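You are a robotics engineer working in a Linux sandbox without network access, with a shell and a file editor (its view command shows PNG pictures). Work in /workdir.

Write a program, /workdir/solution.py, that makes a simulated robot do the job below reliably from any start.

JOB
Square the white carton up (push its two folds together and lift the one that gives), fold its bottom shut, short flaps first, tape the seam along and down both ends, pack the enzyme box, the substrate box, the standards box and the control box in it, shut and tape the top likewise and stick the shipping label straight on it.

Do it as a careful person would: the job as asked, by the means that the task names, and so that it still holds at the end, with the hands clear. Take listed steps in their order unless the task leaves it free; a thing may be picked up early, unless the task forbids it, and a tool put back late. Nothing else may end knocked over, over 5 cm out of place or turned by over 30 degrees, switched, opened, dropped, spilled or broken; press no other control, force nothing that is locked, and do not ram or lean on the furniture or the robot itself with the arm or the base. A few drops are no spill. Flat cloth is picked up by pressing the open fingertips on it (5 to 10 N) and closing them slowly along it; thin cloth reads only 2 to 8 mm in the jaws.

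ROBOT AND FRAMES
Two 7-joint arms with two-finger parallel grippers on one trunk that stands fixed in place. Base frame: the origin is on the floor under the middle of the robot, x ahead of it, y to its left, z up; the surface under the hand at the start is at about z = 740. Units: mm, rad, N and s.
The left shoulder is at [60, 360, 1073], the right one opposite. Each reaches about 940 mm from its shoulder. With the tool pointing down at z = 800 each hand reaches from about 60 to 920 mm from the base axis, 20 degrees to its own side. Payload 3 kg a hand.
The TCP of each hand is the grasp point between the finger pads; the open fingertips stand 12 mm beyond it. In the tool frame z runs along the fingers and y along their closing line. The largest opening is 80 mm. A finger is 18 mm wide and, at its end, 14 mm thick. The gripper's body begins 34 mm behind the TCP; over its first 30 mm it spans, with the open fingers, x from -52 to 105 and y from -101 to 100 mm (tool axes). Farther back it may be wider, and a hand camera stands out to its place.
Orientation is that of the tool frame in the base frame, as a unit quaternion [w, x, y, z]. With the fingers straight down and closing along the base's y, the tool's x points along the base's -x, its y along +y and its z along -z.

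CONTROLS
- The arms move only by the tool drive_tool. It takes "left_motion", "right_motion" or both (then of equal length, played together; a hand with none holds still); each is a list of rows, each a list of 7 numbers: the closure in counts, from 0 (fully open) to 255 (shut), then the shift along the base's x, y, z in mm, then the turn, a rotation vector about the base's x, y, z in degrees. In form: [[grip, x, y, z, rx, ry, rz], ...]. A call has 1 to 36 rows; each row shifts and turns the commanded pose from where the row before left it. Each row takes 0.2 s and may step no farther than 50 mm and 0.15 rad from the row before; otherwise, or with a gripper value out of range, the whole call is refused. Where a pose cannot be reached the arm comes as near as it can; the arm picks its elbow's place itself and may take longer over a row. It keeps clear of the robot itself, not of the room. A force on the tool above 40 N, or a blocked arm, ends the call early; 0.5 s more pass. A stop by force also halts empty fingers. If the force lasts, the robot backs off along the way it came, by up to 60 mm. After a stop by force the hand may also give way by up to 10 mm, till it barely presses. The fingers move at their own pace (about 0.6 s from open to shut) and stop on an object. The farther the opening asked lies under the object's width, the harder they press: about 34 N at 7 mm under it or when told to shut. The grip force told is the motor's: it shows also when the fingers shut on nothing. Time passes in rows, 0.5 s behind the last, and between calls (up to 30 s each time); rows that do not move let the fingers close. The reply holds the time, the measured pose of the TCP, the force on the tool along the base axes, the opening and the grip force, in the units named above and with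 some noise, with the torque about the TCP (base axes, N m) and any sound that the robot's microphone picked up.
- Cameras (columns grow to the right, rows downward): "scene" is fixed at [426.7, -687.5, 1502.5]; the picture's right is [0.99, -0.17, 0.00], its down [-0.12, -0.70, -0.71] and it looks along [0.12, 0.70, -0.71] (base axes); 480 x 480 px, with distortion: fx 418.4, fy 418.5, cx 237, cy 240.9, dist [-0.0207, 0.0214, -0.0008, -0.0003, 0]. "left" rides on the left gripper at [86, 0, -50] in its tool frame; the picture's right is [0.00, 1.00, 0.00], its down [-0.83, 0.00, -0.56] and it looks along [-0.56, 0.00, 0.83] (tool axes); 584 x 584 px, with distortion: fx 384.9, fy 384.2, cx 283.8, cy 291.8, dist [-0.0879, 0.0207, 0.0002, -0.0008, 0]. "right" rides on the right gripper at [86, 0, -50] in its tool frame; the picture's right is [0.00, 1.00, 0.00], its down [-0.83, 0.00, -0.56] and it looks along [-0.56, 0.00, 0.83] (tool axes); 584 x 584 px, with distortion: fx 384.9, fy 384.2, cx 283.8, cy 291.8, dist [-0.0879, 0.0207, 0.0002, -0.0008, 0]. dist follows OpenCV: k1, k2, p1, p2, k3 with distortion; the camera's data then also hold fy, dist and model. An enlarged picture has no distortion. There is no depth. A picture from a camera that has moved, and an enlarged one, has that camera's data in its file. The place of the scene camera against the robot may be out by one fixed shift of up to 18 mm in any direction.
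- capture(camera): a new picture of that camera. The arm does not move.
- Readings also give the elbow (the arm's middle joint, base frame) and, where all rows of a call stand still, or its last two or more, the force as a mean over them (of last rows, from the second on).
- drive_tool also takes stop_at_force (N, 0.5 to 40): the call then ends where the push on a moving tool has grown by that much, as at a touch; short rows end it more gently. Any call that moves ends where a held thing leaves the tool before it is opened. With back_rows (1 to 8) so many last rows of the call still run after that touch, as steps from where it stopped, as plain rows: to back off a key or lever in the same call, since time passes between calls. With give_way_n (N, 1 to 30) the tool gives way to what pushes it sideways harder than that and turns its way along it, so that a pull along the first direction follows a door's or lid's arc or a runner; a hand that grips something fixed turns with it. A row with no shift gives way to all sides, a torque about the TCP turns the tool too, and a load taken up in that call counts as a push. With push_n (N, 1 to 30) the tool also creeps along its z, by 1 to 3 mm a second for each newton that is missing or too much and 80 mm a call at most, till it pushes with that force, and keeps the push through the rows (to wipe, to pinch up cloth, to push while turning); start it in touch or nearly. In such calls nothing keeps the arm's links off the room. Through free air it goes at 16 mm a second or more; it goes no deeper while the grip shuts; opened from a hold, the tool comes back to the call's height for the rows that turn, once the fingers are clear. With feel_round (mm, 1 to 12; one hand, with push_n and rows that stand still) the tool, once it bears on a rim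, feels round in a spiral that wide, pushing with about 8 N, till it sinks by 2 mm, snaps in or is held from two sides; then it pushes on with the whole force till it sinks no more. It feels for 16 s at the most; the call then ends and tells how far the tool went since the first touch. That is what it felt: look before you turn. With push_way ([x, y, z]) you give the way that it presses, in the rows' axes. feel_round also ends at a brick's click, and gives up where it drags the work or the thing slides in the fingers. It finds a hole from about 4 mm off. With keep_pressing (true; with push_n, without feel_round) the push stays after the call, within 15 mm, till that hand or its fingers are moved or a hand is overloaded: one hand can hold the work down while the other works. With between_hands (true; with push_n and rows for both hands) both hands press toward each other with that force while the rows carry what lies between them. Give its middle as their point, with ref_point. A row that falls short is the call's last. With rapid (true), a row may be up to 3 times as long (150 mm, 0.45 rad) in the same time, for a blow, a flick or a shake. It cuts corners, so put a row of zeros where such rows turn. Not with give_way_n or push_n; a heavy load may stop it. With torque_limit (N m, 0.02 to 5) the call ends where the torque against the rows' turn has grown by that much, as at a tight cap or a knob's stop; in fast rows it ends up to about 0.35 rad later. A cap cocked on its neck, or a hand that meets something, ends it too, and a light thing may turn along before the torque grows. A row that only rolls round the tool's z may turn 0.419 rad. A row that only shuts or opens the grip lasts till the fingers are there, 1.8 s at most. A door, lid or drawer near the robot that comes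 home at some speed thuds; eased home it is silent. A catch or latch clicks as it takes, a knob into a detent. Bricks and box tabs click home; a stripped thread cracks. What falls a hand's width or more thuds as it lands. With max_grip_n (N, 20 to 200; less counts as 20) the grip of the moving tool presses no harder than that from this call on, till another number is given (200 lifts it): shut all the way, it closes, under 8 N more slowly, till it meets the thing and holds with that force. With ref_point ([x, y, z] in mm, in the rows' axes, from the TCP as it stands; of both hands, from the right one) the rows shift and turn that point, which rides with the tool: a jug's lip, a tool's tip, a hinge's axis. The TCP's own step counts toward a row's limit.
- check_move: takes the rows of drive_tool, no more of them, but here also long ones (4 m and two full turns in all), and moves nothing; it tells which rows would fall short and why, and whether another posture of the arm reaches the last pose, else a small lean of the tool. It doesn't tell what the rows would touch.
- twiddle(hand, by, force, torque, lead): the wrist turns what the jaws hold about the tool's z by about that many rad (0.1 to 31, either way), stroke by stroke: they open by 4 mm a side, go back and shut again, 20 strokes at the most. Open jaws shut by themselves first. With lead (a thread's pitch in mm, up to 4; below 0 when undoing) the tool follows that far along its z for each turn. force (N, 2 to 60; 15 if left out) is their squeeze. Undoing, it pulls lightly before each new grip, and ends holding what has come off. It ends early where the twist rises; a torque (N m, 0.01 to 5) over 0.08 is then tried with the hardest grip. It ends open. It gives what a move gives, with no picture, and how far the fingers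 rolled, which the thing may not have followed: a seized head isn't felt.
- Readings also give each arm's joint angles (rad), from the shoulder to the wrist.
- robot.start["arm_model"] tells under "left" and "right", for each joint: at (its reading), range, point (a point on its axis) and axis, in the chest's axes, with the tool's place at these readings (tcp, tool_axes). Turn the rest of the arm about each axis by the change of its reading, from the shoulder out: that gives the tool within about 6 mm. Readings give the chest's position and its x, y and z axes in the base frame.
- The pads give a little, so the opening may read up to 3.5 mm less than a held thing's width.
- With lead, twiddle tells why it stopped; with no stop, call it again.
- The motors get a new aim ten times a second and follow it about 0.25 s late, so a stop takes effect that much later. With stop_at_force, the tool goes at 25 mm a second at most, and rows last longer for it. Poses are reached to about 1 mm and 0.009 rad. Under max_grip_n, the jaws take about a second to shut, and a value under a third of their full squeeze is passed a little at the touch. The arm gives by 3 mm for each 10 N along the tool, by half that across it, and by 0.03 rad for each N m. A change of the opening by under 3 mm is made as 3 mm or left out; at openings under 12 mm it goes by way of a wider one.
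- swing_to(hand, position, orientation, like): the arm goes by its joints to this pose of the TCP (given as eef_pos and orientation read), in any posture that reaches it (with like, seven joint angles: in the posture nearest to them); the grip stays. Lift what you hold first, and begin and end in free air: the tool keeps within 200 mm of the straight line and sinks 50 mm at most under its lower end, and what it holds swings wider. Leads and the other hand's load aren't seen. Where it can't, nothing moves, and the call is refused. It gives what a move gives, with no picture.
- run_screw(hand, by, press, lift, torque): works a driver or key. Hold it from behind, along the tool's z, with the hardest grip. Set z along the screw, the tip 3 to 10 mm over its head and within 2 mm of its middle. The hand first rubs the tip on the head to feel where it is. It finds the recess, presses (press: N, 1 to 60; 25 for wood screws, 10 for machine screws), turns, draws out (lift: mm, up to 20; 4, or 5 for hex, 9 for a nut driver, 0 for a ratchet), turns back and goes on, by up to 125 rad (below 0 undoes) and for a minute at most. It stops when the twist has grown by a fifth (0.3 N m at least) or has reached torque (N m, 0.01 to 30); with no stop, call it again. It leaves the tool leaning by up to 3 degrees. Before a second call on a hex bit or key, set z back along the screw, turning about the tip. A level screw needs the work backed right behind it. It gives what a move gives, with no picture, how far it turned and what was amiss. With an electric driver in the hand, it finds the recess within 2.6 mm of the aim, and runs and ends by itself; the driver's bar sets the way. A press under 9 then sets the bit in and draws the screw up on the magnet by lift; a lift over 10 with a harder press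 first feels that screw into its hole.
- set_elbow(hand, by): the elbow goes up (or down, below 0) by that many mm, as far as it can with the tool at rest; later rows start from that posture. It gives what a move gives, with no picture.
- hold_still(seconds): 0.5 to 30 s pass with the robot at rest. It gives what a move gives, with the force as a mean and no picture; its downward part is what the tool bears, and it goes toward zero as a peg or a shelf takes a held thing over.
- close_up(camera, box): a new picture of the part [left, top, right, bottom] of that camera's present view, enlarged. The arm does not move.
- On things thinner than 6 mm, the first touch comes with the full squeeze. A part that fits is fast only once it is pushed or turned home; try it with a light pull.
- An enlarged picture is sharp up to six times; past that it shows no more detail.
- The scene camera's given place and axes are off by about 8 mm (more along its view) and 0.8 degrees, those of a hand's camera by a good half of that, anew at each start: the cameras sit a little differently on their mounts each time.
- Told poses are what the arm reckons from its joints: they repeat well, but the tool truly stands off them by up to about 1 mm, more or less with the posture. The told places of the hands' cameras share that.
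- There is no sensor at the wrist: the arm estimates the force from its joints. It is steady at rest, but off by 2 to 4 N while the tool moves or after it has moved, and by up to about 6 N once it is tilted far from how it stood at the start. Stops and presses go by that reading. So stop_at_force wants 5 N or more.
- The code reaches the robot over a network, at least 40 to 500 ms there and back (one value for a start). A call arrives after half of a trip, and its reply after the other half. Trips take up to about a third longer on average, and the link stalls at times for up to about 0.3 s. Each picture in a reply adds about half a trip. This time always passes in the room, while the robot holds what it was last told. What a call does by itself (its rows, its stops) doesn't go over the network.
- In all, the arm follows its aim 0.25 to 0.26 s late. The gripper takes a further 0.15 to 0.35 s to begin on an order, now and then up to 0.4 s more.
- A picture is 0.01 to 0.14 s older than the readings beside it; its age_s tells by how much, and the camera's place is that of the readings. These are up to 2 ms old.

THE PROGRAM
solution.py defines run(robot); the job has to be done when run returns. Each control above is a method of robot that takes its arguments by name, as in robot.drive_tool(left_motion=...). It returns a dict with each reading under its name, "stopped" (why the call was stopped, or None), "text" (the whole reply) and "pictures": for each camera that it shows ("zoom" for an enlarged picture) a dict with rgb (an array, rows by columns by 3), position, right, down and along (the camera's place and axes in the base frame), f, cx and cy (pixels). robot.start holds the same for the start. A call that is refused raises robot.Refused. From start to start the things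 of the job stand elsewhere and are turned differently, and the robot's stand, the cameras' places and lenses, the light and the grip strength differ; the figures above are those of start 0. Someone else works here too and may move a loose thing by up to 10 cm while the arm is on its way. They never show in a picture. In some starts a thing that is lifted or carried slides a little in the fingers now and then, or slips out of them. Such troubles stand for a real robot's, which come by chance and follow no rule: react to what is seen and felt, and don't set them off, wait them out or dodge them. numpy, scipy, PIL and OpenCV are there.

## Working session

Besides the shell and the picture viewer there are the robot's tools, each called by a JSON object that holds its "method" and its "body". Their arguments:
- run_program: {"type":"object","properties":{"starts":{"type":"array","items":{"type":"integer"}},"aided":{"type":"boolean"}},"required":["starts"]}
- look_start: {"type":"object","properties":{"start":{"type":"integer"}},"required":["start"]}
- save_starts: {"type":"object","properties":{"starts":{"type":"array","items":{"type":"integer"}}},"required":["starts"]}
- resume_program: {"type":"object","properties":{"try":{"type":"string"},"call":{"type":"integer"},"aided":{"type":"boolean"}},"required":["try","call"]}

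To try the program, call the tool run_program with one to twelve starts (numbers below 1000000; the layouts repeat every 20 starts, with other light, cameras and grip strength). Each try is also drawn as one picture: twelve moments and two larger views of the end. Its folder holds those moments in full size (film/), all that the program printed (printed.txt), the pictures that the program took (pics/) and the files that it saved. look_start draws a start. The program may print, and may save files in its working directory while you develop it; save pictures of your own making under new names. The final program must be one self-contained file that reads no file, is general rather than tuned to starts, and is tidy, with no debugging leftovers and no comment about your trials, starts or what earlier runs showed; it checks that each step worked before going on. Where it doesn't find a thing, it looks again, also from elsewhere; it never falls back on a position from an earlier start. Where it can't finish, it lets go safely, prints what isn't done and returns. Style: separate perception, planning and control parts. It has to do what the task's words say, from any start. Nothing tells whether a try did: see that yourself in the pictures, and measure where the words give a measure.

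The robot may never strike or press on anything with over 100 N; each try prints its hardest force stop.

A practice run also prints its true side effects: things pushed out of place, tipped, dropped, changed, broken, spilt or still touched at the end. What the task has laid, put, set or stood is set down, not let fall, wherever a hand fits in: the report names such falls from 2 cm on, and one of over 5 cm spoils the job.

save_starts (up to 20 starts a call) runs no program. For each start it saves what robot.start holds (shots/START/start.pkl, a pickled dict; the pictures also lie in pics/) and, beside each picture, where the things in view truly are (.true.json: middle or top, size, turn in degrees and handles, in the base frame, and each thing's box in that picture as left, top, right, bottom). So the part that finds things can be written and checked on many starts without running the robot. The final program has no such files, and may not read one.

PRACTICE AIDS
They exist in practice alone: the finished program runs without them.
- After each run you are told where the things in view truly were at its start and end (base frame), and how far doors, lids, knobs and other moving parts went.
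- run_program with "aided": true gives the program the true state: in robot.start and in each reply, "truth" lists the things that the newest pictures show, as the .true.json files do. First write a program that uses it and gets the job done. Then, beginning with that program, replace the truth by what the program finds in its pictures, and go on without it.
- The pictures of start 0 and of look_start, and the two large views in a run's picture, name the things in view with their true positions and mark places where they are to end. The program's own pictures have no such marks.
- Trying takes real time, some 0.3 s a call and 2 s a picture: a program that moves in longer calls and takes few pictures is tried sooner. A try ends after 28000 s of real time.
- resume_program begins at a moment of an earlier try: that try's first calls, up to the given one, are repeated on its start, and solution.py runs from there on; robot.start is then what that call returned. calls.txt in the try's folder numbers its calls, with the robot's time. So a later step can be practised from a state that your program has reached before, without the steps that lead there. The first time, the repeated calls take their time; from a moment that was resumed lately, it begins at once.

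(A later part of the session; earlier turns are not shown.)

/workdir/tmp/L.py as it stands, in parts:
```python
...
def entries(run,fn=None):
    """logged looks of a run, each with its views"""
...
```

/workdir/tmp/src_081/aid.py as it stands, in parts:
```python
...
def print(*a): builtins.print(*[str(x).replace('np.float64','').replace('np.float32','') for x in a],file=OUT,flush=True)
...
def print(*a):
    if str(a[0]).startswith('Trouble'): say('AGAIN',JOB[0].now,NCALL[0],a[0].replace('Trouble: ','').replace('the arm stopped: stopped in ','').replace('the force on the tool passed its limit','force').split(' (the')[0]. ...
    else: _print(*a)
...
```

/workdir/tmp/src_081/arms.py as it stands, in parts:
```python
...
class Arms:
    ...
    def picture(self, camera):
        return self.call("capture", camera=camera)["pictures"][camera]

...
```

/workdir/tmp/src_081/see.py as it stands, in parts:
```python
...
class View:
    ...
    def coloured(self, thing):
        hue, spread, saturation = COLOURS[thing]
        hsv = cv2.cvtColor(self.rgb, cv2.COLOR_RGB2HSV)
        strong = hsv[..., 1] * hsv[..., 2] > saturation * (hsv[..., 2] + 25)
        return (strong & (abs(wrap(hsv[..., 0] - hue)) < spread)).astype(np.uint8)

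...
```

View /workdir/tmp/m1.jpg

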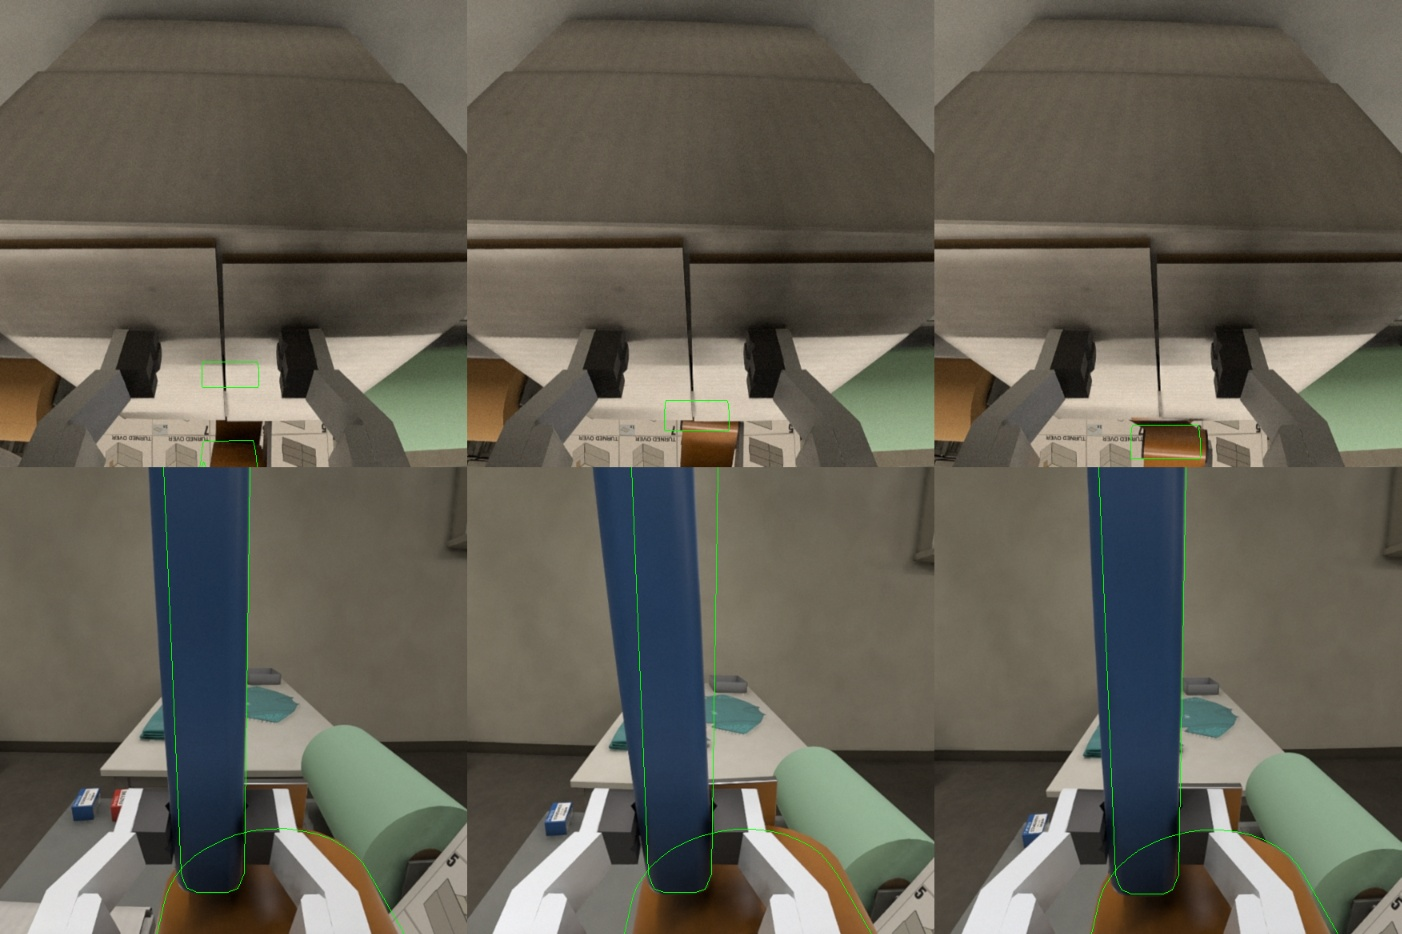

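```bash
cd /workdir; ./p 082_start32 | sed -n '/^substrate/,/^short2/p;/^turn/,$p' | cut -c1-200; ./p 082_start28 | sed -n '/^control/,/^short2/p' | cut -c1-200; ./p 082_start33 | sed -n '/^control/,$p' | cut -c1-200; python3 - <<'E'
import pickle,glob
s=pickle.load(open(glob.glob('/workdir/shots/*/start.pkl')[0],'rb'))
m=s['arm_model']['left']; print([j['range'] for j in (m['joints'] if 'joints' in m else m)])
print([(round(p['f']),round(p['cy']),p['rgb'].shape[0],round(p['dist'][0],2)) for p in (pickle.load(open(f,'rb'))['pictures']['left'] for f in glob.glob('/workdir/shots/*/start.pkl'))])
E
```

```text
substrate 307 725.4
  311 box substrate 617.5 496.1 100.2 (80, 50, 38)  s0.83 [(0.91), (0.27), 0] 
  STOP 316 stopped in row 7 (left hand): the held thing left the tool; the commanded pose is now the  [632. 417. 796.] [ 477. -432. 1080.]
AGAIN substrate 318 row 7 (left hand): the held thing left the tool
  318  l[0 1 1]w71.7q0.4,0.7,-0.4,2.0,-0.5,0.7,-0.9 r[1 1 2]w79.7q-0.5,-0.4,0.3,2.4,0.1,1.1,-0.3 
  326 carton  534.3 61.0 -1.5 102.8 -43.6 -41.4 -35.9 -0.3 1.5  s0.75  
  330 carton  534.3 61.0 -1.5 102.8 -43.6 -41.4 -35.9 -0.3 1.5  s0.75  
  unseen 334 find_box the substrate box isn't to be seen 0
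  338 box substrate 629.6 456.9 106.4 (80, 50, 38)  s0.75 [(0.83), (0.21), (0.22)] 
  340 box substrate 629.6 456.6 106.6 (80, 50, 38)  s0.73 [(0.8), (0.12), (0.27)] 
  342 box substrate 628.9 457.0 106.5 (80, 50, 38)  s0.72 [(0.8), (0.18), (0.17)] 
  351 box substrate 618.1 494.7 100.4 (80, 50, 38)  s0.81 [(0.88), (0.23), (0.14)] 
  short 359 left 1 [1.01, 0.48, -0.44, 1.68, -0.1, 1.66, -1.15]
  359 above l[2 2 0]w48.4q1.0,0.5,-0.4,1.7,-0.1,1.7,-1.1 r[1 0 4]w79.7q-0.6,-0.4,0.4,2.4,0.2,1.1,-0.3 
  362 down (0, 39, 0.0) l[0 1 0]w48.4q0.9,0.8,-0.4,1.7,-0.0,1.3,-1.1 r[1 1 3]w79.7q-0.6,-0.4,0.4,2.4,0.2,1.1,-0.3 
  369 carton  534.2 61.3 -1.5 102.8 -43.7 -41.4 -35.8 -0.3 1.4  s0.75  
  swing 372 right [-0.9, -0.5, 0.6, 2.4, 0.3, 1.1, -0.4]
  374 box substrate 487.7 101.3 92.3 (80, 50, 38) [-48.  39.] s0.66 [(0.7), (0.21), 0] {'yaw': 4.3}
  off 374 substrate find_box {'yaw': 4.3}
  short 376 left 0 [1.05, 0.33, -0.42, 1.91, -0.39, 1.32, -0.8]
  376 above l[0 2 0]w0.0q1.0,0.3,-0.4,1.9,-0.4,1.3,-0.8 r[2 0 2]w79.7q-0.1,-0.4,-0.0,2.4,-0.0,1.1,-0.2 
  383 carton  531.3 61.3 -1.2 102.8 -43.7 -41.4 -34.7 -0.5 1.3  s0.75  
  387 box substrate 464.1 104.6 78.9 (80, 50, 38) [-68.  42.] s0.62 [(0.68), (0.22), (0.17)] 
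standards 388 891.6
  swing 391 left [0.8, -0.6, -0.8, 2.4, -0.4, 1.2, 0.2]
  393 box standards 701.5 496.0 98.5 (75, 42, 34)  s0.79 [(0.87), (0.31), (0.21)] 
  short 401 left 0 [0.42, 0.26, 0.25, 1.95, -0.39, 1.21, -0.73]
  401 above l[-1  2 -1]w40.3q0.4,0.3,0.3,1.9,-0.4,1.2,-0.7 r[1 1 1]w79.7q-0.3,-0.4,0.1,2.4,0.0,1.1,-0.2 
  STOP 403 stopped in row 8 (left hand): the force on the tool changed by as much as was asked; the c [534.  61. 812.] [ 480. -431. 1080.]
AGAIN standards 411 row 8 (left hand): the force on the tool changed by as much as was asked
  411  l[-1  1  0]w64.3q-0.1,0.8,-0.1,1.7,-0.5,0.7,-1.2 r[0 1 1]w79.7q-0.3,-0.4,0.1,2.4,0.0,1.1,-0.2 
  419 carton  528.5 61.5 -1.6 102.8 -43.5 -41.3 -35.9 -0.4 1.4  s0.74  
  423 carton  529.6 61.3 -1.6 102.8 -43.7 -41.2 -37.0 0.3 1.1  s0.75  
  unseen 427 find_box the standards box isn't to be seen 0
  431 box standards 700.5 495.9 98.4 (75, 42, 34)  s0.76 [(0.84), (0.36), (0.19)] 
  short 439 left 0 [0.6, 0.26, 0.06, 1.95, -0.35, 1.19, -0.76]
  439 above l[1 1 0]w40.2q0.6,0.3,0.1,2.0,-0.3,1.2,-0.8 r[3 1 3]w79.7q-0.4,-0.4,0.2,2.4,0.1,1.1,-0.2 
  442 down (1, -25, 0.0) l[2 5 8]w40.2q0.6,0.6,-0.0,1.9,-0.4,0.8,-0.6 r[3 1 3]w79.7q-0.4,-0.4,0.2,2.4,0.1,1.1,-0.2 
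  449 carton  526.1 60.8 -1.6 102.8 -42.3 -41.3 -35.5 -0.4 1.5  s0.75  
  453 box standards 536.6 35.9 89.0 (75, 42, 34) [ 11. -25.] s0.84 [(0.92), (0.46), (0.33)] 
control 454 1028.1
  458 box control 533.6 496.3 101.6 (60, 40, 32)  s0.91 [(0.99), (0.37), (0.17)] 
  short 466 left 0 [1.03, 0.3, -0.38, 1.94, -0.4, 1.31, -0.77]
  466 above l[1 1 1]w39.3q1.0,0.3,-0.4,1.9,-0.4,1.3,-0.8 r[0 0 4]w79.7q-0.6,-0.4,0.4,2.4,0.2,1.1,-0.3 
  469 down (1, 48, 0.0) l[1 1 2]w39.3q1.0,0.7,-0.3,1.9,-0.3,1.0,-0.7 r[0 0 4]w79.7q-0.6,-0.4,0.4,2.4,0.2,1.1,-0.3 
  476 carton  526.5 61.1 -1.6 102.8 -43.6 -41.3 -35.6 -0.3 1.5  s0.75  
  480 box control 534.8 108.5 88.9 (60, 40, 32) [ 7. 48.] s0.88 [(0.96), (0.51), (0.2)] 
short2 481 1082.6
turn 590 1347.7
  STOP 595 stopped in row 7 (right hand): the force on the tool passed its limit at 40 N (the reading [603. 113. 857.] [454.   6. 858.]
AGAIN turn 595 row 7 (right hand): force at 40 N
  595  l[-2  2  1]w9.9q0.1,0.5,0.4,2.0,-0.3,0.7,-1.7 r[1 3 1]w9.5q0.2,0.4,0.5,2.3,-0.3,0.6,0.1 
  swing 600 left [-1.0, -0.5, 0.8, 2.4, 0.4, 1.2, -0.5]
  604 carton  528.3 60.0 -1.2 102.8 90.0 90.0 71.2 89.8 1.8  s0.62  
  613 carton  537.6 59.4 76.9 102.8 90.0 90.0 71.2 89.8 1.7  s0.57  
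peel 614 1404.3
  swing 617 right [-1.0, -0.5, 0.8, 2.4, 0.4, 1.2, -0.5]
  619 label  582.0 -516.6 18.5  s0.93  
  622 at label l[2 1 2]w79.9q-0.2,-0.4,-0.0,2.4,-0.0,1.1,-0.2 r[-2  0  2]w60.1q-0.3,0.4,-0.2,2.3,1.3,1.0,-0.5 
  623 pinched l[0 1 1]w79.9q-0.2,-0.4,-0.0,2.4,-0.0,1.1,-0.2 r[-4  4 23]w0.8q-0.3,0.4,-0.2,2.3,1.3,1.0,-0.6 
  625 peeled l[0 0 0]w79.9q-0.2,-0.4,-0.0,2.4,-0.0,1.1,-0.2 r[-1  0  0]w0.3q-0.3,0.1,-0.3,2.3,1.1,1.0,-0.2 
label 626 1432.5
  629 over l[0 1 1]w79.9q-0.2,-0.4,-0.0,2.4,-0.0,1.1,-0.2 r[-2  0  5]w0.3q0.3,0.3,0.3,2.2,1.4,1.0,-0.6 
  630 draped l[-1  2  2]w79.9q-0.2,-0.4,-0.0,2.4,-0.0,1.1,-0.2 r[1 1 2]w0.3q0.3,0.4,0.2,2.2,1.2,0.9,-0.4 
  633 pinned l[-7 -3 19]w10.6q0.5,0.3,-0.0,2.4,0.8,0.6,-2.1 r[ 5  5 -4]w0.3q0.3,0.4,0.2,2.2,1.2,0.9,-0.4 
  STOP 634 stopped in row 1 (left hand): the force on the tool passed its limit at 40 N (the readings [506. 114. 860.] [488.  37. 907.]
AGAIN label 634 row 1 (left hand): force at 40 N
  634  l[-1 -1  3]w10.4q0.5,0.3,-0.0,2.4,0.8,0.6,-2.1 r[1 1 1]w16.2q0.3,0.4,0.2,2.1,1.2,0.9,-0.4 
  642 carton  537.1 59.5 77.2 102.8 90.0 90.0 71.2 89.8 1.7  s0.55  
  645 over l[-1  1  0]w79.9q0.3,-0.4,-0.0,2.4,0.1,1.1,-1.1 r[ 1 -1  3]w79.9q0.1,0.3,0.4,2.2,1.4,0.9,-0.6 
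  646 draped l[-1  0  0]w79.9q0.3,-0.4,-0.0,2.4,0.1,1.1,-1.1 r[-2  0  4]w79.9q0.2,0.4,0.4,2.2,1.2,0.8,-0.4 
  649 pinned l[-4  0 12]w10.2q0.5,0.3,-0.1,2.4,0.8,0.6,-2.1 r[-1 -1  2]w79.9q0.2,0.4,0.4,2.2,1.2,0.8,-0.4 
  651 off l[-4  0 12]w10.1q0.5,0.3,-0.1,2.4,0.8,0.6,-2.1 r[0 1 1]w15.8q0.2,0.3,0.3,2.3,1.2,0.9,-0.4 
  662 pressed l[-5  0 12]w10.4q0.6,0.3,0.0,2.3,0.9,0.5,-1.9 r[0 0 1]w15.8q-0.0,-0.0,0.2,2.4,1.0,1.3,-0.4 
  print_cover 667 0.23
label [  4.2  42.1 105. ] -1.2 [844.0, 845.0]
control 355 940.6
  swing 358 left [1.0, -0.8, -1.0, 2.4, -0.7, 1.3, 0.4]
  360 box control 617.3 598.0 100.0 (60, 40, 32)  s0.92 [(1.0), (0.32), (0.22)] 
  short 368 left 0 [0.54, 0.3, 0.14, 1.91, -0.53, 1.37, -0.7]
  368 above l[1 2 1]w39.4q0.5,0.3,0.1,1.9,-0.5,1.4,-0.7 r[-3  0  2]w79.6q-0.1,-0.4,-0.0,2.5,-0.0,1.1,-0.2 
  371 down (1, 48, 0.0) l[0 1 1]w39.4q0.6,0.7,0.1,1.9,-0.6,1.0,-0.5 r[-1  0  1]w79.6q-0.1,-0.4,-0.0,2.5,-0.0,1.1,-0.2 
  378 carton  533.8 65.3 -1.9 102.8 -44.5 -42.4 -37.4 0.1 1.5  s0.72  
  unseen 382 find_box the control box isn't to be seen 0
AGAIN control 382 the control box isn't in the carton.
  382  l[ 1  1 -1]w79.6q0.7,0.2,-0.0,1.8,-0.4,1.4,-0.8 r[-3  0  0]w79.6q-0.3,-0.4,0.1,2.5,0.0,1.1,-0.2 
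  390 carton  533.1 65.4 -1.9 102.8 -44.3 -42.4 -36.3 -0.1 1.6  s0.73  
  394 carton  533.7 65.4 -1.9 102.8 -44.3 -42.4 -36.9 0.2 1.4  s0.73  
  398 box control 540.2 113.2 85.1 (60, 40, 32) [ 5. 48.] s0.73 [(0.81), (0.71), (0.58)] {'yaw': -2.9}
  off 398 control find_box {'yaw': -2.9}
short2 399 1035.3
control 457 1031.6
  461 box control 463.7 649.1 99.6 (60, 40, 32)  s0.91 [(0.99), (0.29), (0.27)] 
AGAIN control 467 the control box isn't in the fingers.
  467  l[-2  2  0]w62.2q0.5,0.8,-0.9,2.5,-0.4,0.1,-1.3 r[-1  0  1]w79.5q-0.4,-0.4,0.2,2.4,0.1,1.1,-0.2 
  swing 472 left [1.9, 0.7, -2.2, 2.4, 0.6, 1.2, -0.7]
  476 carton  514.6 74.4 -1.4 102.8 -41.5 -42.1 -35.0 -1.3 2.4  s0.73  
  480 carton  514.5 74.4 -1.4 102.8 -41.4 -42.0 -35.0 -1.3 2.4  s0.74  
  unseen 484 find_box the control box isn't to be seen 0
  488 box control 386.5 612.5 98.9 (60, 40, 32)  s0.86 [(0.94), (0.45), (0.06)] 
  490 box control 387.6 612.8 100.1 (60, 40, 32)  s0.91 [(0.99), (0.33), (0.27)] Traceback (most recent call last):
  File "<stdin>", line 3, in <module>
TypeError: string indices must be integers, not 'str'
```

```bash
cd /workdir && cat tmp/L.py; for r in 071_start20 071_start24 073_start25 074_start21 074_start22 074_start26 082_start28 082_start29 082_start31 082_start32 082_start33; do echo $r; ./p $r | grep -E " down \(" | sed -E 's/ r\[.*//' | tr -s ' ' | tr '\n' '|' ; echo; ./p $r | grep -E " (pinched|peeled|draped|pinned|off) [lr]" | sed -E 's/q[-0-9.,]+//g' | tr -s ' ' | tr '\n' '|' ; echo; done; python3 - <<'E'
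exec(open('/workdir/tmp/L.py').read())
E=[e for e in entries('082_start28','find_box') if e['call'] in (382,398)]
ims=[]
for e in E:
    v=e['views'][0]; im=v.picture['rgb'][...,::-1].copy(); ims.append(im.copy()); im[v.coloured('control')>0]=(255,0,255); ims.append(im)
cv2.imwrite('/workdir/tmp/m1.jpg',np.hstack([i[100:480,100:480] for i in ims]))
import pickle,glob
s=pickle.load(open(glob.glob('/workdir/shots/*/start.pkl')[0],'rb'))
print(str(s['arm_model']['left'])[:900])
print([(round(p['f']),round(p['cy']),p['rgb'].shape[0],round(p['dist'][0],2)) for p in (pickle.load(open(f,'rb'))['pictures']['left'] for f in glob.glob('/workdir/shots/*/start.pkl'))])
E
```

```text
exec(open('/workdir/tmp/S.py').read())
def dec(o):
    if isinstance(o,tuple) and len(o) and isinstance(o[0],str) and o[0]=='@': return globals()[o[1]](**dec(o[2]))
    return {k:dec(v) for k,v in o.items()} if isinstance(o,dict) else o
def entries(run,fn=None):
    """logged looks of a run, each with its views"""
    d='/workdir/runs/'+run; L=pickle.load(open(d+'/log.pkl','rb'))['log']
    F=[(f,json.load(open(f[:-3]+'json'))['position']) for h in HANDS for f in glob.glob(d+f'/pics/*_{h}.png')]
    P=vec([p for f,p in F]); N=vec([int(f.split('/')[-1].split('_')[0]) for f,p in F])
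    for e in L:
        if fn and e['fn']!=fn: continue
        fs=[F[np.argmin(np.linalg.norm(P-eye,axis=1)+.002*abs(N-e['call']*1.13))][0] for eye in e['eyes']]
        e['files']=fs; e['views']=[View(pic(f),e['mounts'][f.split('_')[-1][:-4]]) for f in fs]; e['true']=dec(e['true']); e['args']=[dec(a) for a in e['args']]; yield e
071_start20

 461 pinched l[-1 0 -3]w80.0 r[-2 -1 13]w2.7 | 463 peeled l[ 1 0 -3]w80.0 r[-1 -1 0]w0.4 | 468 draped l[-1 -1 -1]w80.0 r[ 0 -1 0]w0.4 | 471 pinned l[-4 -4 20]w10.1 r[ 3 4 -7]w0.4 | 473 off l[-2 -3 13]w10.1 r[0 0 1]w16.4 |
071_start24

 436 pinched l[0 0 0]w79.9 r[ 0 2 10]w2.5 | 438 peeled l[0 0 0]w79.9 r[-1 2 2]w0.0 | 443 draped l[-1 0 1]w79.9 r[1 2 2]w0.0 | 446 pinned l[-8 0 16]w10.1 r[ 6 3 -5]w0.0 | 448 off l[-6 0 13]w9.7 r[1 2 2]w15.8 |
073_start25
 251 down (0, -23, 0, 22, 0) l[ 0 0 -1]w43.8q0.3,0.7,0.4,1.9,-0.3,1.2,-0.8| 335 down (0, 39, 26, 33, 0) l[-2 -1 0]w49.0q0.9,0.7,-0.2,1.9,-0.1,1.2,-1.0| 376 down (1, -25, 0, 22, 0) l[0 0 1]w41.0q0.4,0.6,0.2,2.1,-0.6,0.8,-0.5| 402 down (1, 48, 30, 35, 0) l[-3 0 -1]w39.7q0.7,0.6,0.0,2.1,-0.6,1.0,-0.5|
 533 pinched l[ 0 1 -2]w80.0 r[-4 3 3]w3.8 | 535 peeled l[ 0 0 -2]w80.0 r[-1 1 -2]w0.3 | 540 draped l[-1 0 -2]w80.0 r[ 0 3 -2]w0.3 | 543 pinned l[-3 -2 19]w9.6 r[ 5 9 -10]w0.3 | 545 off l[-2 -2 16]w9.9 r[0 2 0]w16.3 |
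074_start21
 284 down (0, -23, 0, 22, 0) l[2 0 1]w43.5q1.0,0.6,-0.3,2.1,0.1,1.1,-1.1| 338 down (0, 39, 26, 33, 0) l[3 1 0]w48.8q1.0,0.6,-0.3,2.0,-0.1,1.2,-1.0| 379 down (1, -25, 0, 22, 0) l[ 1 2 -1]w40.7q0.5,0.5,0.2,2.2,-0.6,0.8,-0.4| 407 down (1, 48, 30, 35, 0) l[ 3 0 -1]w39.5q0.7,0.5,0.0,2.2,-0.6,0.9,-0.4|
 542 pinched l[ 3 2 -1]w80.0 r[-2 1 12]w3.2 | 544 peeled l[3 1 0]w80.0 r[ 1 0 -1]w0.2 | 549 draped l[2 1 0]w80.0 r[0 2 0]w0.2 | 552 pinned l[-3 0 20]w9.1 r[ 4 9 -7]w0.2 | 554 off l[ 0 0 16]w9.5 r[2 2 0]w16.1 |
074_start22
 348 down (0, -23, 0, 22, 0) l[-1 1 1]w43.5q0.3,0.8,0.2,1.7,-0.3,1.3,-1.0| 389 down (0, 39, 26, 33, 0) l[-1 1 3]w49.0q0.8,0.8,-0.3,1.7,-0.1,1.3,-1.2| 430 down (1, -25, 0, 22, 0) l[ 0 2 -1]w40.0q0.6,0.6,-0.1,1.9,-0.4,0.8,-0.8| 457 down (1, 48, 30, 35, 34) l[0 4 0]w39.7q0.7,0.7,-0.2,1.9,-0.5,1.0,-0.7|
 607 pinched l[ 1 1 -2]w80.0 r[0 1 6]w2.2 | 609 peeled l[0 3 0]w80.0 r[0 1 2]w0.0 | 614 draped l[ 0 1 -2]w80.0 r[0 1 3]w0.0 | 617 pinned l[-6 0 13]w10.2 r[ 5 3 -3]w0.0 | 619 off l[-5 0 12]w10.2 r[0 2 2]w16.0 |
074_start26
 306 down (0, -23, 0, 22, 0) l[0 1 0]w43.6q0.9,0.6,-0.3,2.0,0.1,1.1,-1.1| 387 down (0, 39, 26, 33, 0) l[1 2 0]w48.8q0.5,0.6,0.1,2.0,-0.3,1.3,-0.9| 468 down (1, -25, 0, 22, 0) l[1 0 0]w40.6q1.4,0.7,-0.7,2.2,0.2,0.7,-1.1| 496 down (1, 48, 30, 35, 0) l[2 1 1]w39.6q1.3,0.7,-0.7,2.1,-0.0,0.8,-0.9|
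 632 pinched l[1 2 2]w79.9 r[-4 0 17]w2.3 | 634 peeled l[1 1 3]w79.9 r[-3 -3 0]w0.3 | 639 draped l[0 0 1]w79.9 r[-2 -4 0]w0.3 | 642 pinned l[-4 -1 22]w9.9 r[ 1 2 -8]w0.3 | 644 off l[-3 -1 17]w9.9 r[-1 -3 1]w16.2 |
082_start28
 262 down (0, -23, 0.0) l[-2 0 1]w43.9q0.5,0.7,0.2,1.8,-0.2,1.2,-0.9| 303 down (0, 39, 0.0) l[-1 0 0]w49.0q0.7,0.7,-0.1,1.8,-0.2,1.3,-1.0| 343 down (1, -25, 0.0) l[-1 1 1]w40.8q1.2,0.7,-0.6,2.0,0.1,0.8,-1.0| 371 down (1, 48, 0.0) l[0 1 1]w39.4q0.6,0.7,0.1,1.9,-0.6,1.0,-0.5|
 513 pinched l[ 0 -1 0]w79.6 r[ 6 0 14]w1.4 | 515 peeled l[-1 0 0]w79.6 r[0 0 1]w0.3 | 520 draped l[1 1 0]w79.6 r[0 1 0]w0.3 | 523 pinned l[-7 -1 17]w9.9 r[ 4 2 -7]w0.3 | 525 off l[-3 -1 12]w9.2 r[ 0 0 -2]w16.3 |
082_start29
 277 down (0, -23, 0.0) l[ 2 -1 1]w43.4q0.4,0.7,0.2,1.7,-0.2,1.3,-0.9| 318 down (0, 39, 0.0) l[ 3 -1 0]w48.5q0.8,0.8,-0.2,1.7,-0.1,1.3,-1.1| 360 down (1, -25, 0.0) l[1 0 2]w40.6q0.5,0.6,0.1,1.9,-0.5,0.9,-0.6| 387 down (1, 48, 0.0) l[ 1 -2 0]w39.4q0.9,0.7,-0.2,1.9,-0.4,1.0,-0.6|
 511 pinched l[0 0 1]w79.7 r[ 2 -1 12]w1.4 | 513 peeled l[1 0 2]w79.7 r[ 0 -2 -2]w0.2 | 518 draped l[ 0 -1 2]w79.7 r[ 1 -1 1]w0.2 | 521 pinned l[-5 -1 17]w10.3 r[ 6 2 -9]w0.2 | 523 off l[-1 -1 12]w10.0 r[ 2 0 -1]w16.2 |
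082_start31
 501 down (0, -23, 0.0) l[ 0 1 -1]w43.3q0.5,0.7,0.1,1.8,-0.2,1.2,-1.0| 542 down (0, 39, 0.0) l[0 0 0]w48.6q0.7,0.7,-0.1,1.8,-0.2,1.3,-1.0| 582 down (1, -25, 0.0) l[ 0 0 -1]w40.7q0.8,0.6,-0.2,2.0,-0.3,0.8,-0.7| 610 down (1, 48, 0.0) l[ 0 0 -1]w39.5q1.1,0.7,-0.5,2.0,-0.2,0.9,-0.8|

082_start32
 282 down (0, -23, 0.0) l[1 1 0]w43.3q0.4,0.7,0.3,1.7,-0.3,1.3,-0.9| 362 down (0, 39, 0.0) l[0 1 0]w48.4q0.9,0.8,-0.4,1.7,-0.0,1.3,-1.1| 442 down (1, -25, 0.0) l[2 5 8]w40.2q0.6,0.6,-0.0,1.9,-0.4,0.8,-0.6| 469 down (1, 48, 0.0) l[1 1 2]w39.3q1.0,0.7,-0.3,1.9,-0.3,1.0,-0.7|
 623 pinched l[0 1 1]w79.9 r[-4 4 23]w0.8 | 625 peeled l[0 0 0]w79.9 r[-1 0 0]w0.3 | 630 draped l[-1 2 2]w79.9 r[1 1 2]w0.3 | 633 pinned l[-7 -3 19]w10.6 r[ 5 5 -4]w0.3 | 646 draped l[-1 0 0]w79.9 r[-2 0 4]w79.9 | 649 pinned l[-4 0 12]w10.2 r[-1 -1 2]w79.9 | 651 off l[-4 0 12]w10.1 r[0 1 1]w15.8 |
082_start33
 362 down (0, -23, 0.0) l[-2 1 0]w43.7q0.6,0.7,0.0,1.8,-0.1,1.2,-1.0| 403 down (0, 39, 0.0) l[-2 0 -1]w48.8q1.0,0.7,-0.4,1.8,-0.0,1.3,-1.1| 444 down (1, -25, 0.0) l[-2 1 1]w40.3q1.3,0.7,-0.6,2.1,0.2,0.7,-1.0|

{'at': [0.01187, -0.41748, 0.07016, 2.75081, 0.03892, 0.80861, 0.04852], 'range': [[-2.86234, 2.86234], [-1.72788, 1.72788], [-2.86234, 2.86234], [0.10472, 3.03687], [-2.86234, 2.86234], [-0.57596, 3.12414], [-3.64774, 2.07694]], 'point': [[60.0, 360.0, 0.0], [60.0, 360.0, 0.0], [-68.1, 361.5, 288.9], [7.0, 354.8, 322.2], [341.0, 335.3, 116.4], [341.0, 335.3, 116.4], [428.8, 331.0, 9.4]], 'axis': [[0.0, 0.0, -1.0], [0.0118, 0.9999, 0.0], [0.4055, -0.0048, -0.9141], [0.0759, 0.9967, 0.0284], [-0.7219, 0.0352, 0.6911], [0.0491, 0.9988, 0.0004], [0.0008, -0.0004, 1.0]], 'slides': [False, False, False, False, False, False, False], 'tcp': [428.7, 331.0, -90.6], 'tool_axes': [[-1.0, 0.0007, 0.0008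], [0.0007, 1.0, 0.0004], [-0.0008, 0.0004, -1.0]]}
[(385, 292, 584, np.float64(-0.09)), (385, 292, 584, np.float64(-0.09)), (385, 292, 584, np.float64(-0.09)), (385, 292, 584, np.float64(-0.09)), (385, 292, 584, np.float64(-0.09)), (385, 292, 584, np.float64(-0.09)), (385, 292, 584, np.float64(-0.09)), (385, 292, 584, np.float64(-0.09)), (385, 292, 584, np.float64(-0.09)), (385, 292, 584, np.float64(-0.09)), (385, 292, 584, np.float64(-0.09)), (385, 292, 584, np.float64(-0.09)), (385, 292, 584, np.float64(-0.09)), (385, 292, 584, np.float64(-0.09)), (385, 292, 584, np.float64(-0.09)), (385, 292, 584, np.float64(-0.09)), (385, 292, 584, np.float64(-0.09)), (385, 292, 584, np.float64(-0.09)), (385, 292, 584, np.float64(-0.09)), (385, 292, 584, np.float64(-0.09))]
```

View /workdir/tmp/m1.jpg

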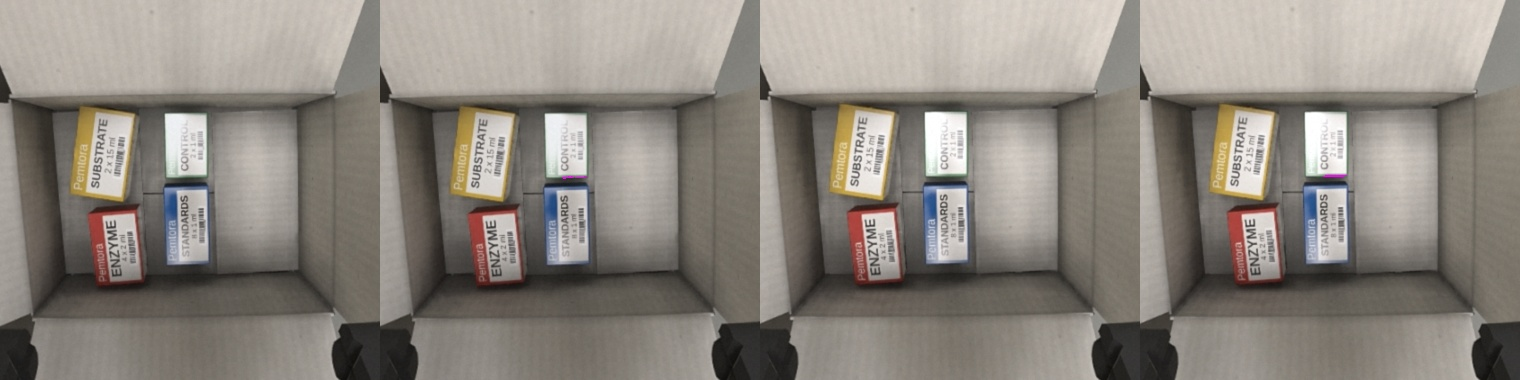

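```bash
cd /workdir && for r in 082_start31 082_start33; do echo $r; ./p $r | grep -E " (free|up|edge|top|end|near wall|wall|cut) |heard.*snap|tape_cover" | sed -E 's/ l\[[^]]*\]w[0-9.]*q[^ ]*//; s/q[-0-9.,]+//' | tr -s ' ' | tr '\n' '|' | sed 's/| [0-9]* free/\n free/g'; echo; done; cat tmp/ed.py; cat tmp/smoke.py
```

```text
082_start31
 170 free r[-1 -1 -6]w22.0 | 171 up r[ 5 -2 -9]w22.4 | 172 edge r[ 0 -2 -9]w22.0 | 180 top 9 r[ 0 -2 1]w22.0 rip1| 181 top r[ 0 -2 1]w22.0 rip2| heard 184 snap, rip| 184 end r[ 0 -2 -9]w22.0 rip1| heard 187 snap| 198 wall -132 r[-9 -3 -6]w22.0 rip1| 199 near wall r[-10 -2 -5]w22.0 | heard 202 snap| 202 cut 41 r[-4 -3 -8]w22.0 
 free r[ 0 -3 -7]w22.0 | 288 up r[ 3 -2 -8]w22.4 rip2| 289 edge r[-1 -3 -9]w22.0 rip1| 298 top 8 r[-1 -3 2]w22.0 | 299 top r[ 1 -2 3]w22.0 rip2| 302 end r[ 0 -3 -8]w22.0 rip4| 316 wall -132 r[-8 -4 -7]w22.0 rip1| 317 near wall r[-6 -3 -4]w22.0 rip2| heard 320 snap| 320 cut 41 r[-2 -2 -8]w22.0 
 free r[-1 -3 -6]w22.0 | 401 up r[ 4 -2 -8]w22.4 rip2| 402 edge r[-1 -2 -8]w22.0 rip1| 412 top 7 r[ 0 -3 2]w22.0 | 413 top r[ 1 -3 2]w22.0 rip2| 416 end r[ 1 -2 -8]w22.0 rip4| 431 wall -131 r[-8 -2 -6]w22.0 rip1| 432 near wall r[-7 -2 -5]w22.0 rip2| heard 435 snap| 435 cut 41 r[-3 -2 -7]w22.0 | tape_cover 451 [1.0, 1.0, 1.0]
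 free r[ 0 -2 -6]w22.0 | 705 up r[ 5 -2 -9]w22.4 rip2| 706 edge r[ 1 -1 -9]w22.0 rip1| 713 top 10 r[ 2 -1 2]w22.0 | 714 top r[ 3 -2 2]w22.0 rip2| 717 end r[ 0 -1 -8]w22.0 rip4| 730 wall -133 r[-9 -2 -4]w22.0 rip1| 731 near wall r[-9 -1 -4]w22.0 rip2| heard 734 snap| 734 cut 41 r[-3 -3 -7]w22.0 |
082_start33
 157 free r[ 0 -5 -2]w21.8 | 158 up r[ 5 -4 -3]w22.6 rip2| 159 edge r[ 0 -5 -3]w21.8 rip1| 167 top 9 r[ 1 -4 7]w21.8 | 168 top r[ 2 -4 7]w21.8 rip2| 171 end r[ 1 -3 -1]w21.8 rip4| 183 wall -134 r[-6 -3 0]w21.8 rip1| 184 near wall r[-5 -4 0]w21.8 rip2| heard 189 snap| 189 cut 35 r[-2 -3 -1]w21.8 
 free r[-1 -4 -2]w21.8 | 265 up r[ 6 -6 -2]w22.6 rip2| 266 edge r[-2 -4 -2]w21.8 rip1| 274 top 9 r[ 3 -5 8]w21.8 | 275 top r[ 2 -4 8]w21.8 rip2| 278 end r[ 0 -4 -2]w21.8 rip4| 290 wall -134 r[-7 -4 -2]w21.8 rip1| 291 near wall r[-4 -4 0]w21.8 rip2| heard 296 snap| 296 cut 35 r[-4 -4 -1]w21.8 | tape_cover 312 [1.0, 1.0, 1.0]|
def sub(f,a,b,c=1):
    f='/workdir/'+(f if '/' in f or f=='b' else 'src/'+f+'.py'); s=open(f).read(); assert a in s,(f,a); open(f,'w').write(s.replace(a,b,c))
def redef(f,name,new):
    """replace the def/class `name` (at any indent) by new text"""
    import re
    f='/workdir/src/'+f+'.py'; L=open(f).read().split('\n')
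    i=next(k for k,l in enumerate(L) if re.match(r'\s*(def|class) '+name+r'\b',l)); ind=len(L[i])-len(L[i].lstrip())
    j=i+1
    while j<len(L) and (not L[j].strip() or len(L[j])-len(L[j].lstrip())>ind): j+=1
    while not L[j-1].strip(): j-=1
    L[i:j]=new.strip('\n').split('\n'); open(f,'w').write('\n'.join(L))
"""runs solution.py on an ideal fake robot with stubbed perception (catches name/shape errors)"""
import os,sys,builtins,dis,types; os.makedirs('/tmp/smoke',exist_ok=True); os.chdir('/tmp/smoke')
G={'__name__':'sol'}; import types as _t; m=_t.ModuleType('sol'); sys.modules['sol']=m; G=vars(m); code=compile(open('/workdir/solution.py').read(),'/workdir/solution.py','exec'); exec(code,G)
def walk(c):
    for i in dis.get_instructions(c):
        if i.opname=='LOAD_GLOBAL' and i.argval not in G and not hasattr(builtins,i.argval): print('UNDEFINED',i.argval,c.co_name)
    for k in c.co_consts:
        if isinstance(k,types.CodeType): walk(k)
walk(code); G['FROM']=None; G['UPTO']=None
import numpy as np,inspect
from scipy.spatial.transform import Rotation as Ro
P=m.Place
class Robot:
    class Refused(Exception): pass
    def __init__(s): s.p={'left':np.array([500.,400,1030]),'right':np.array([400.,-40,1050])}; s.R={h:m.DOWN for h in s.p}; s.w={h:80 for h in s.p}; s.n=0; s.start=s.rep()
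    def rep(s):
        s.n+=1; r={'time':0,'stopped':None,'heard':'rip rip snap','pictures':{c:None for c in('left','right','scene')}}
        for h in s.p: x,y,z,w=Ro.from_matrix(s.R[h]).as_quat(); r|={h+'_eef_pos':s.p[h].copy(),h+'_orientation':[w,x,y,z],h+'_grip_width':s.w[h],h+'_gripper_force':30,h+'_ft_force':[-s.n,0,s.n],h+'_torque':[0,0,0],h+'_joint angles':[0,0,0,2.2,0,1,0]}
        return r
    def drive_tool(s,**k):
        for h in s.p:
            for row in k.get(h+'_motion',[]):
                assert np.linalg.norm(row[1:4])<=50 and np.linalg.norm(row[4:])<=8.59 and len(k[h+'_motion'])<=36
                s.p[h]=s.p[h]+row[1:4]; s.R[h]=Ro.from_rotvec(row[4:],degrees=True).as_matrix()@s.R[h]; w=80*(1-row[0]/255); F={f.function:f.frame.f_locals for f in inspect.stack(0)} if w==0 else {}
                s.w[h]=w if w else F['holding_box']['self'].boxes[F['holding_box']['name']].size[1]-1 if 'holding_box' in F else 22 if 'holding_gun' in F else 3 if 'pinching_flap' in F else s.w[h]
        return s.rep()
    def swing_to(s,hand,position,orientation,**k): s.p[hand]=np.array(position); s.R[hand]=Ro.from_quat(np.roll(orientation,-1)).as_matrix(); return s.rep()
    def __getattr__(s,n): return lambda **k:s.rep()
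class V:
    def __init__(s,*a): pass
    def remounted(s,a): return s
def job(): return next(f.frame.f_locals['self'] for f in inspect.stack(0) if isinstance(f.frame.f_locals.get('self'),m.Job))
B={'enzyme':(472,345,0),'substrate':(620,319,176),'standards':(834,297,85),'control':(542,499,8)}
def find_box(v,n,a,floor=0):
    j=job(); b=j.boxes.get(n) or m.Box(*B[n],m.BOX_SIZES[n])
    return b
G.update(View=V,fit_mounts=lambda v:dict(left=0,right=0),find_table=lambda v:m.Table(400,550,P(790,0,0)),find_gun=lambda *a:m.Gun(664,-334,0),search_tube=lambda *a:m.Tube(581,90,-3),find_label=lambda *a:P(581,-517,18),find_box=find_box,find_tube=lambda v,g:g,find_carton=lambda v,g:g,tape_cover=lambda *a:[1,1,1],print_cover=lambda *a:1)
if os.path.exists('/workdir/tmp/smoke_more.py'): exec(open('/workdir/tmp/smoke_more.py').read())
r=Robot(); m.run(r); print('smoke ok',r.n)
```

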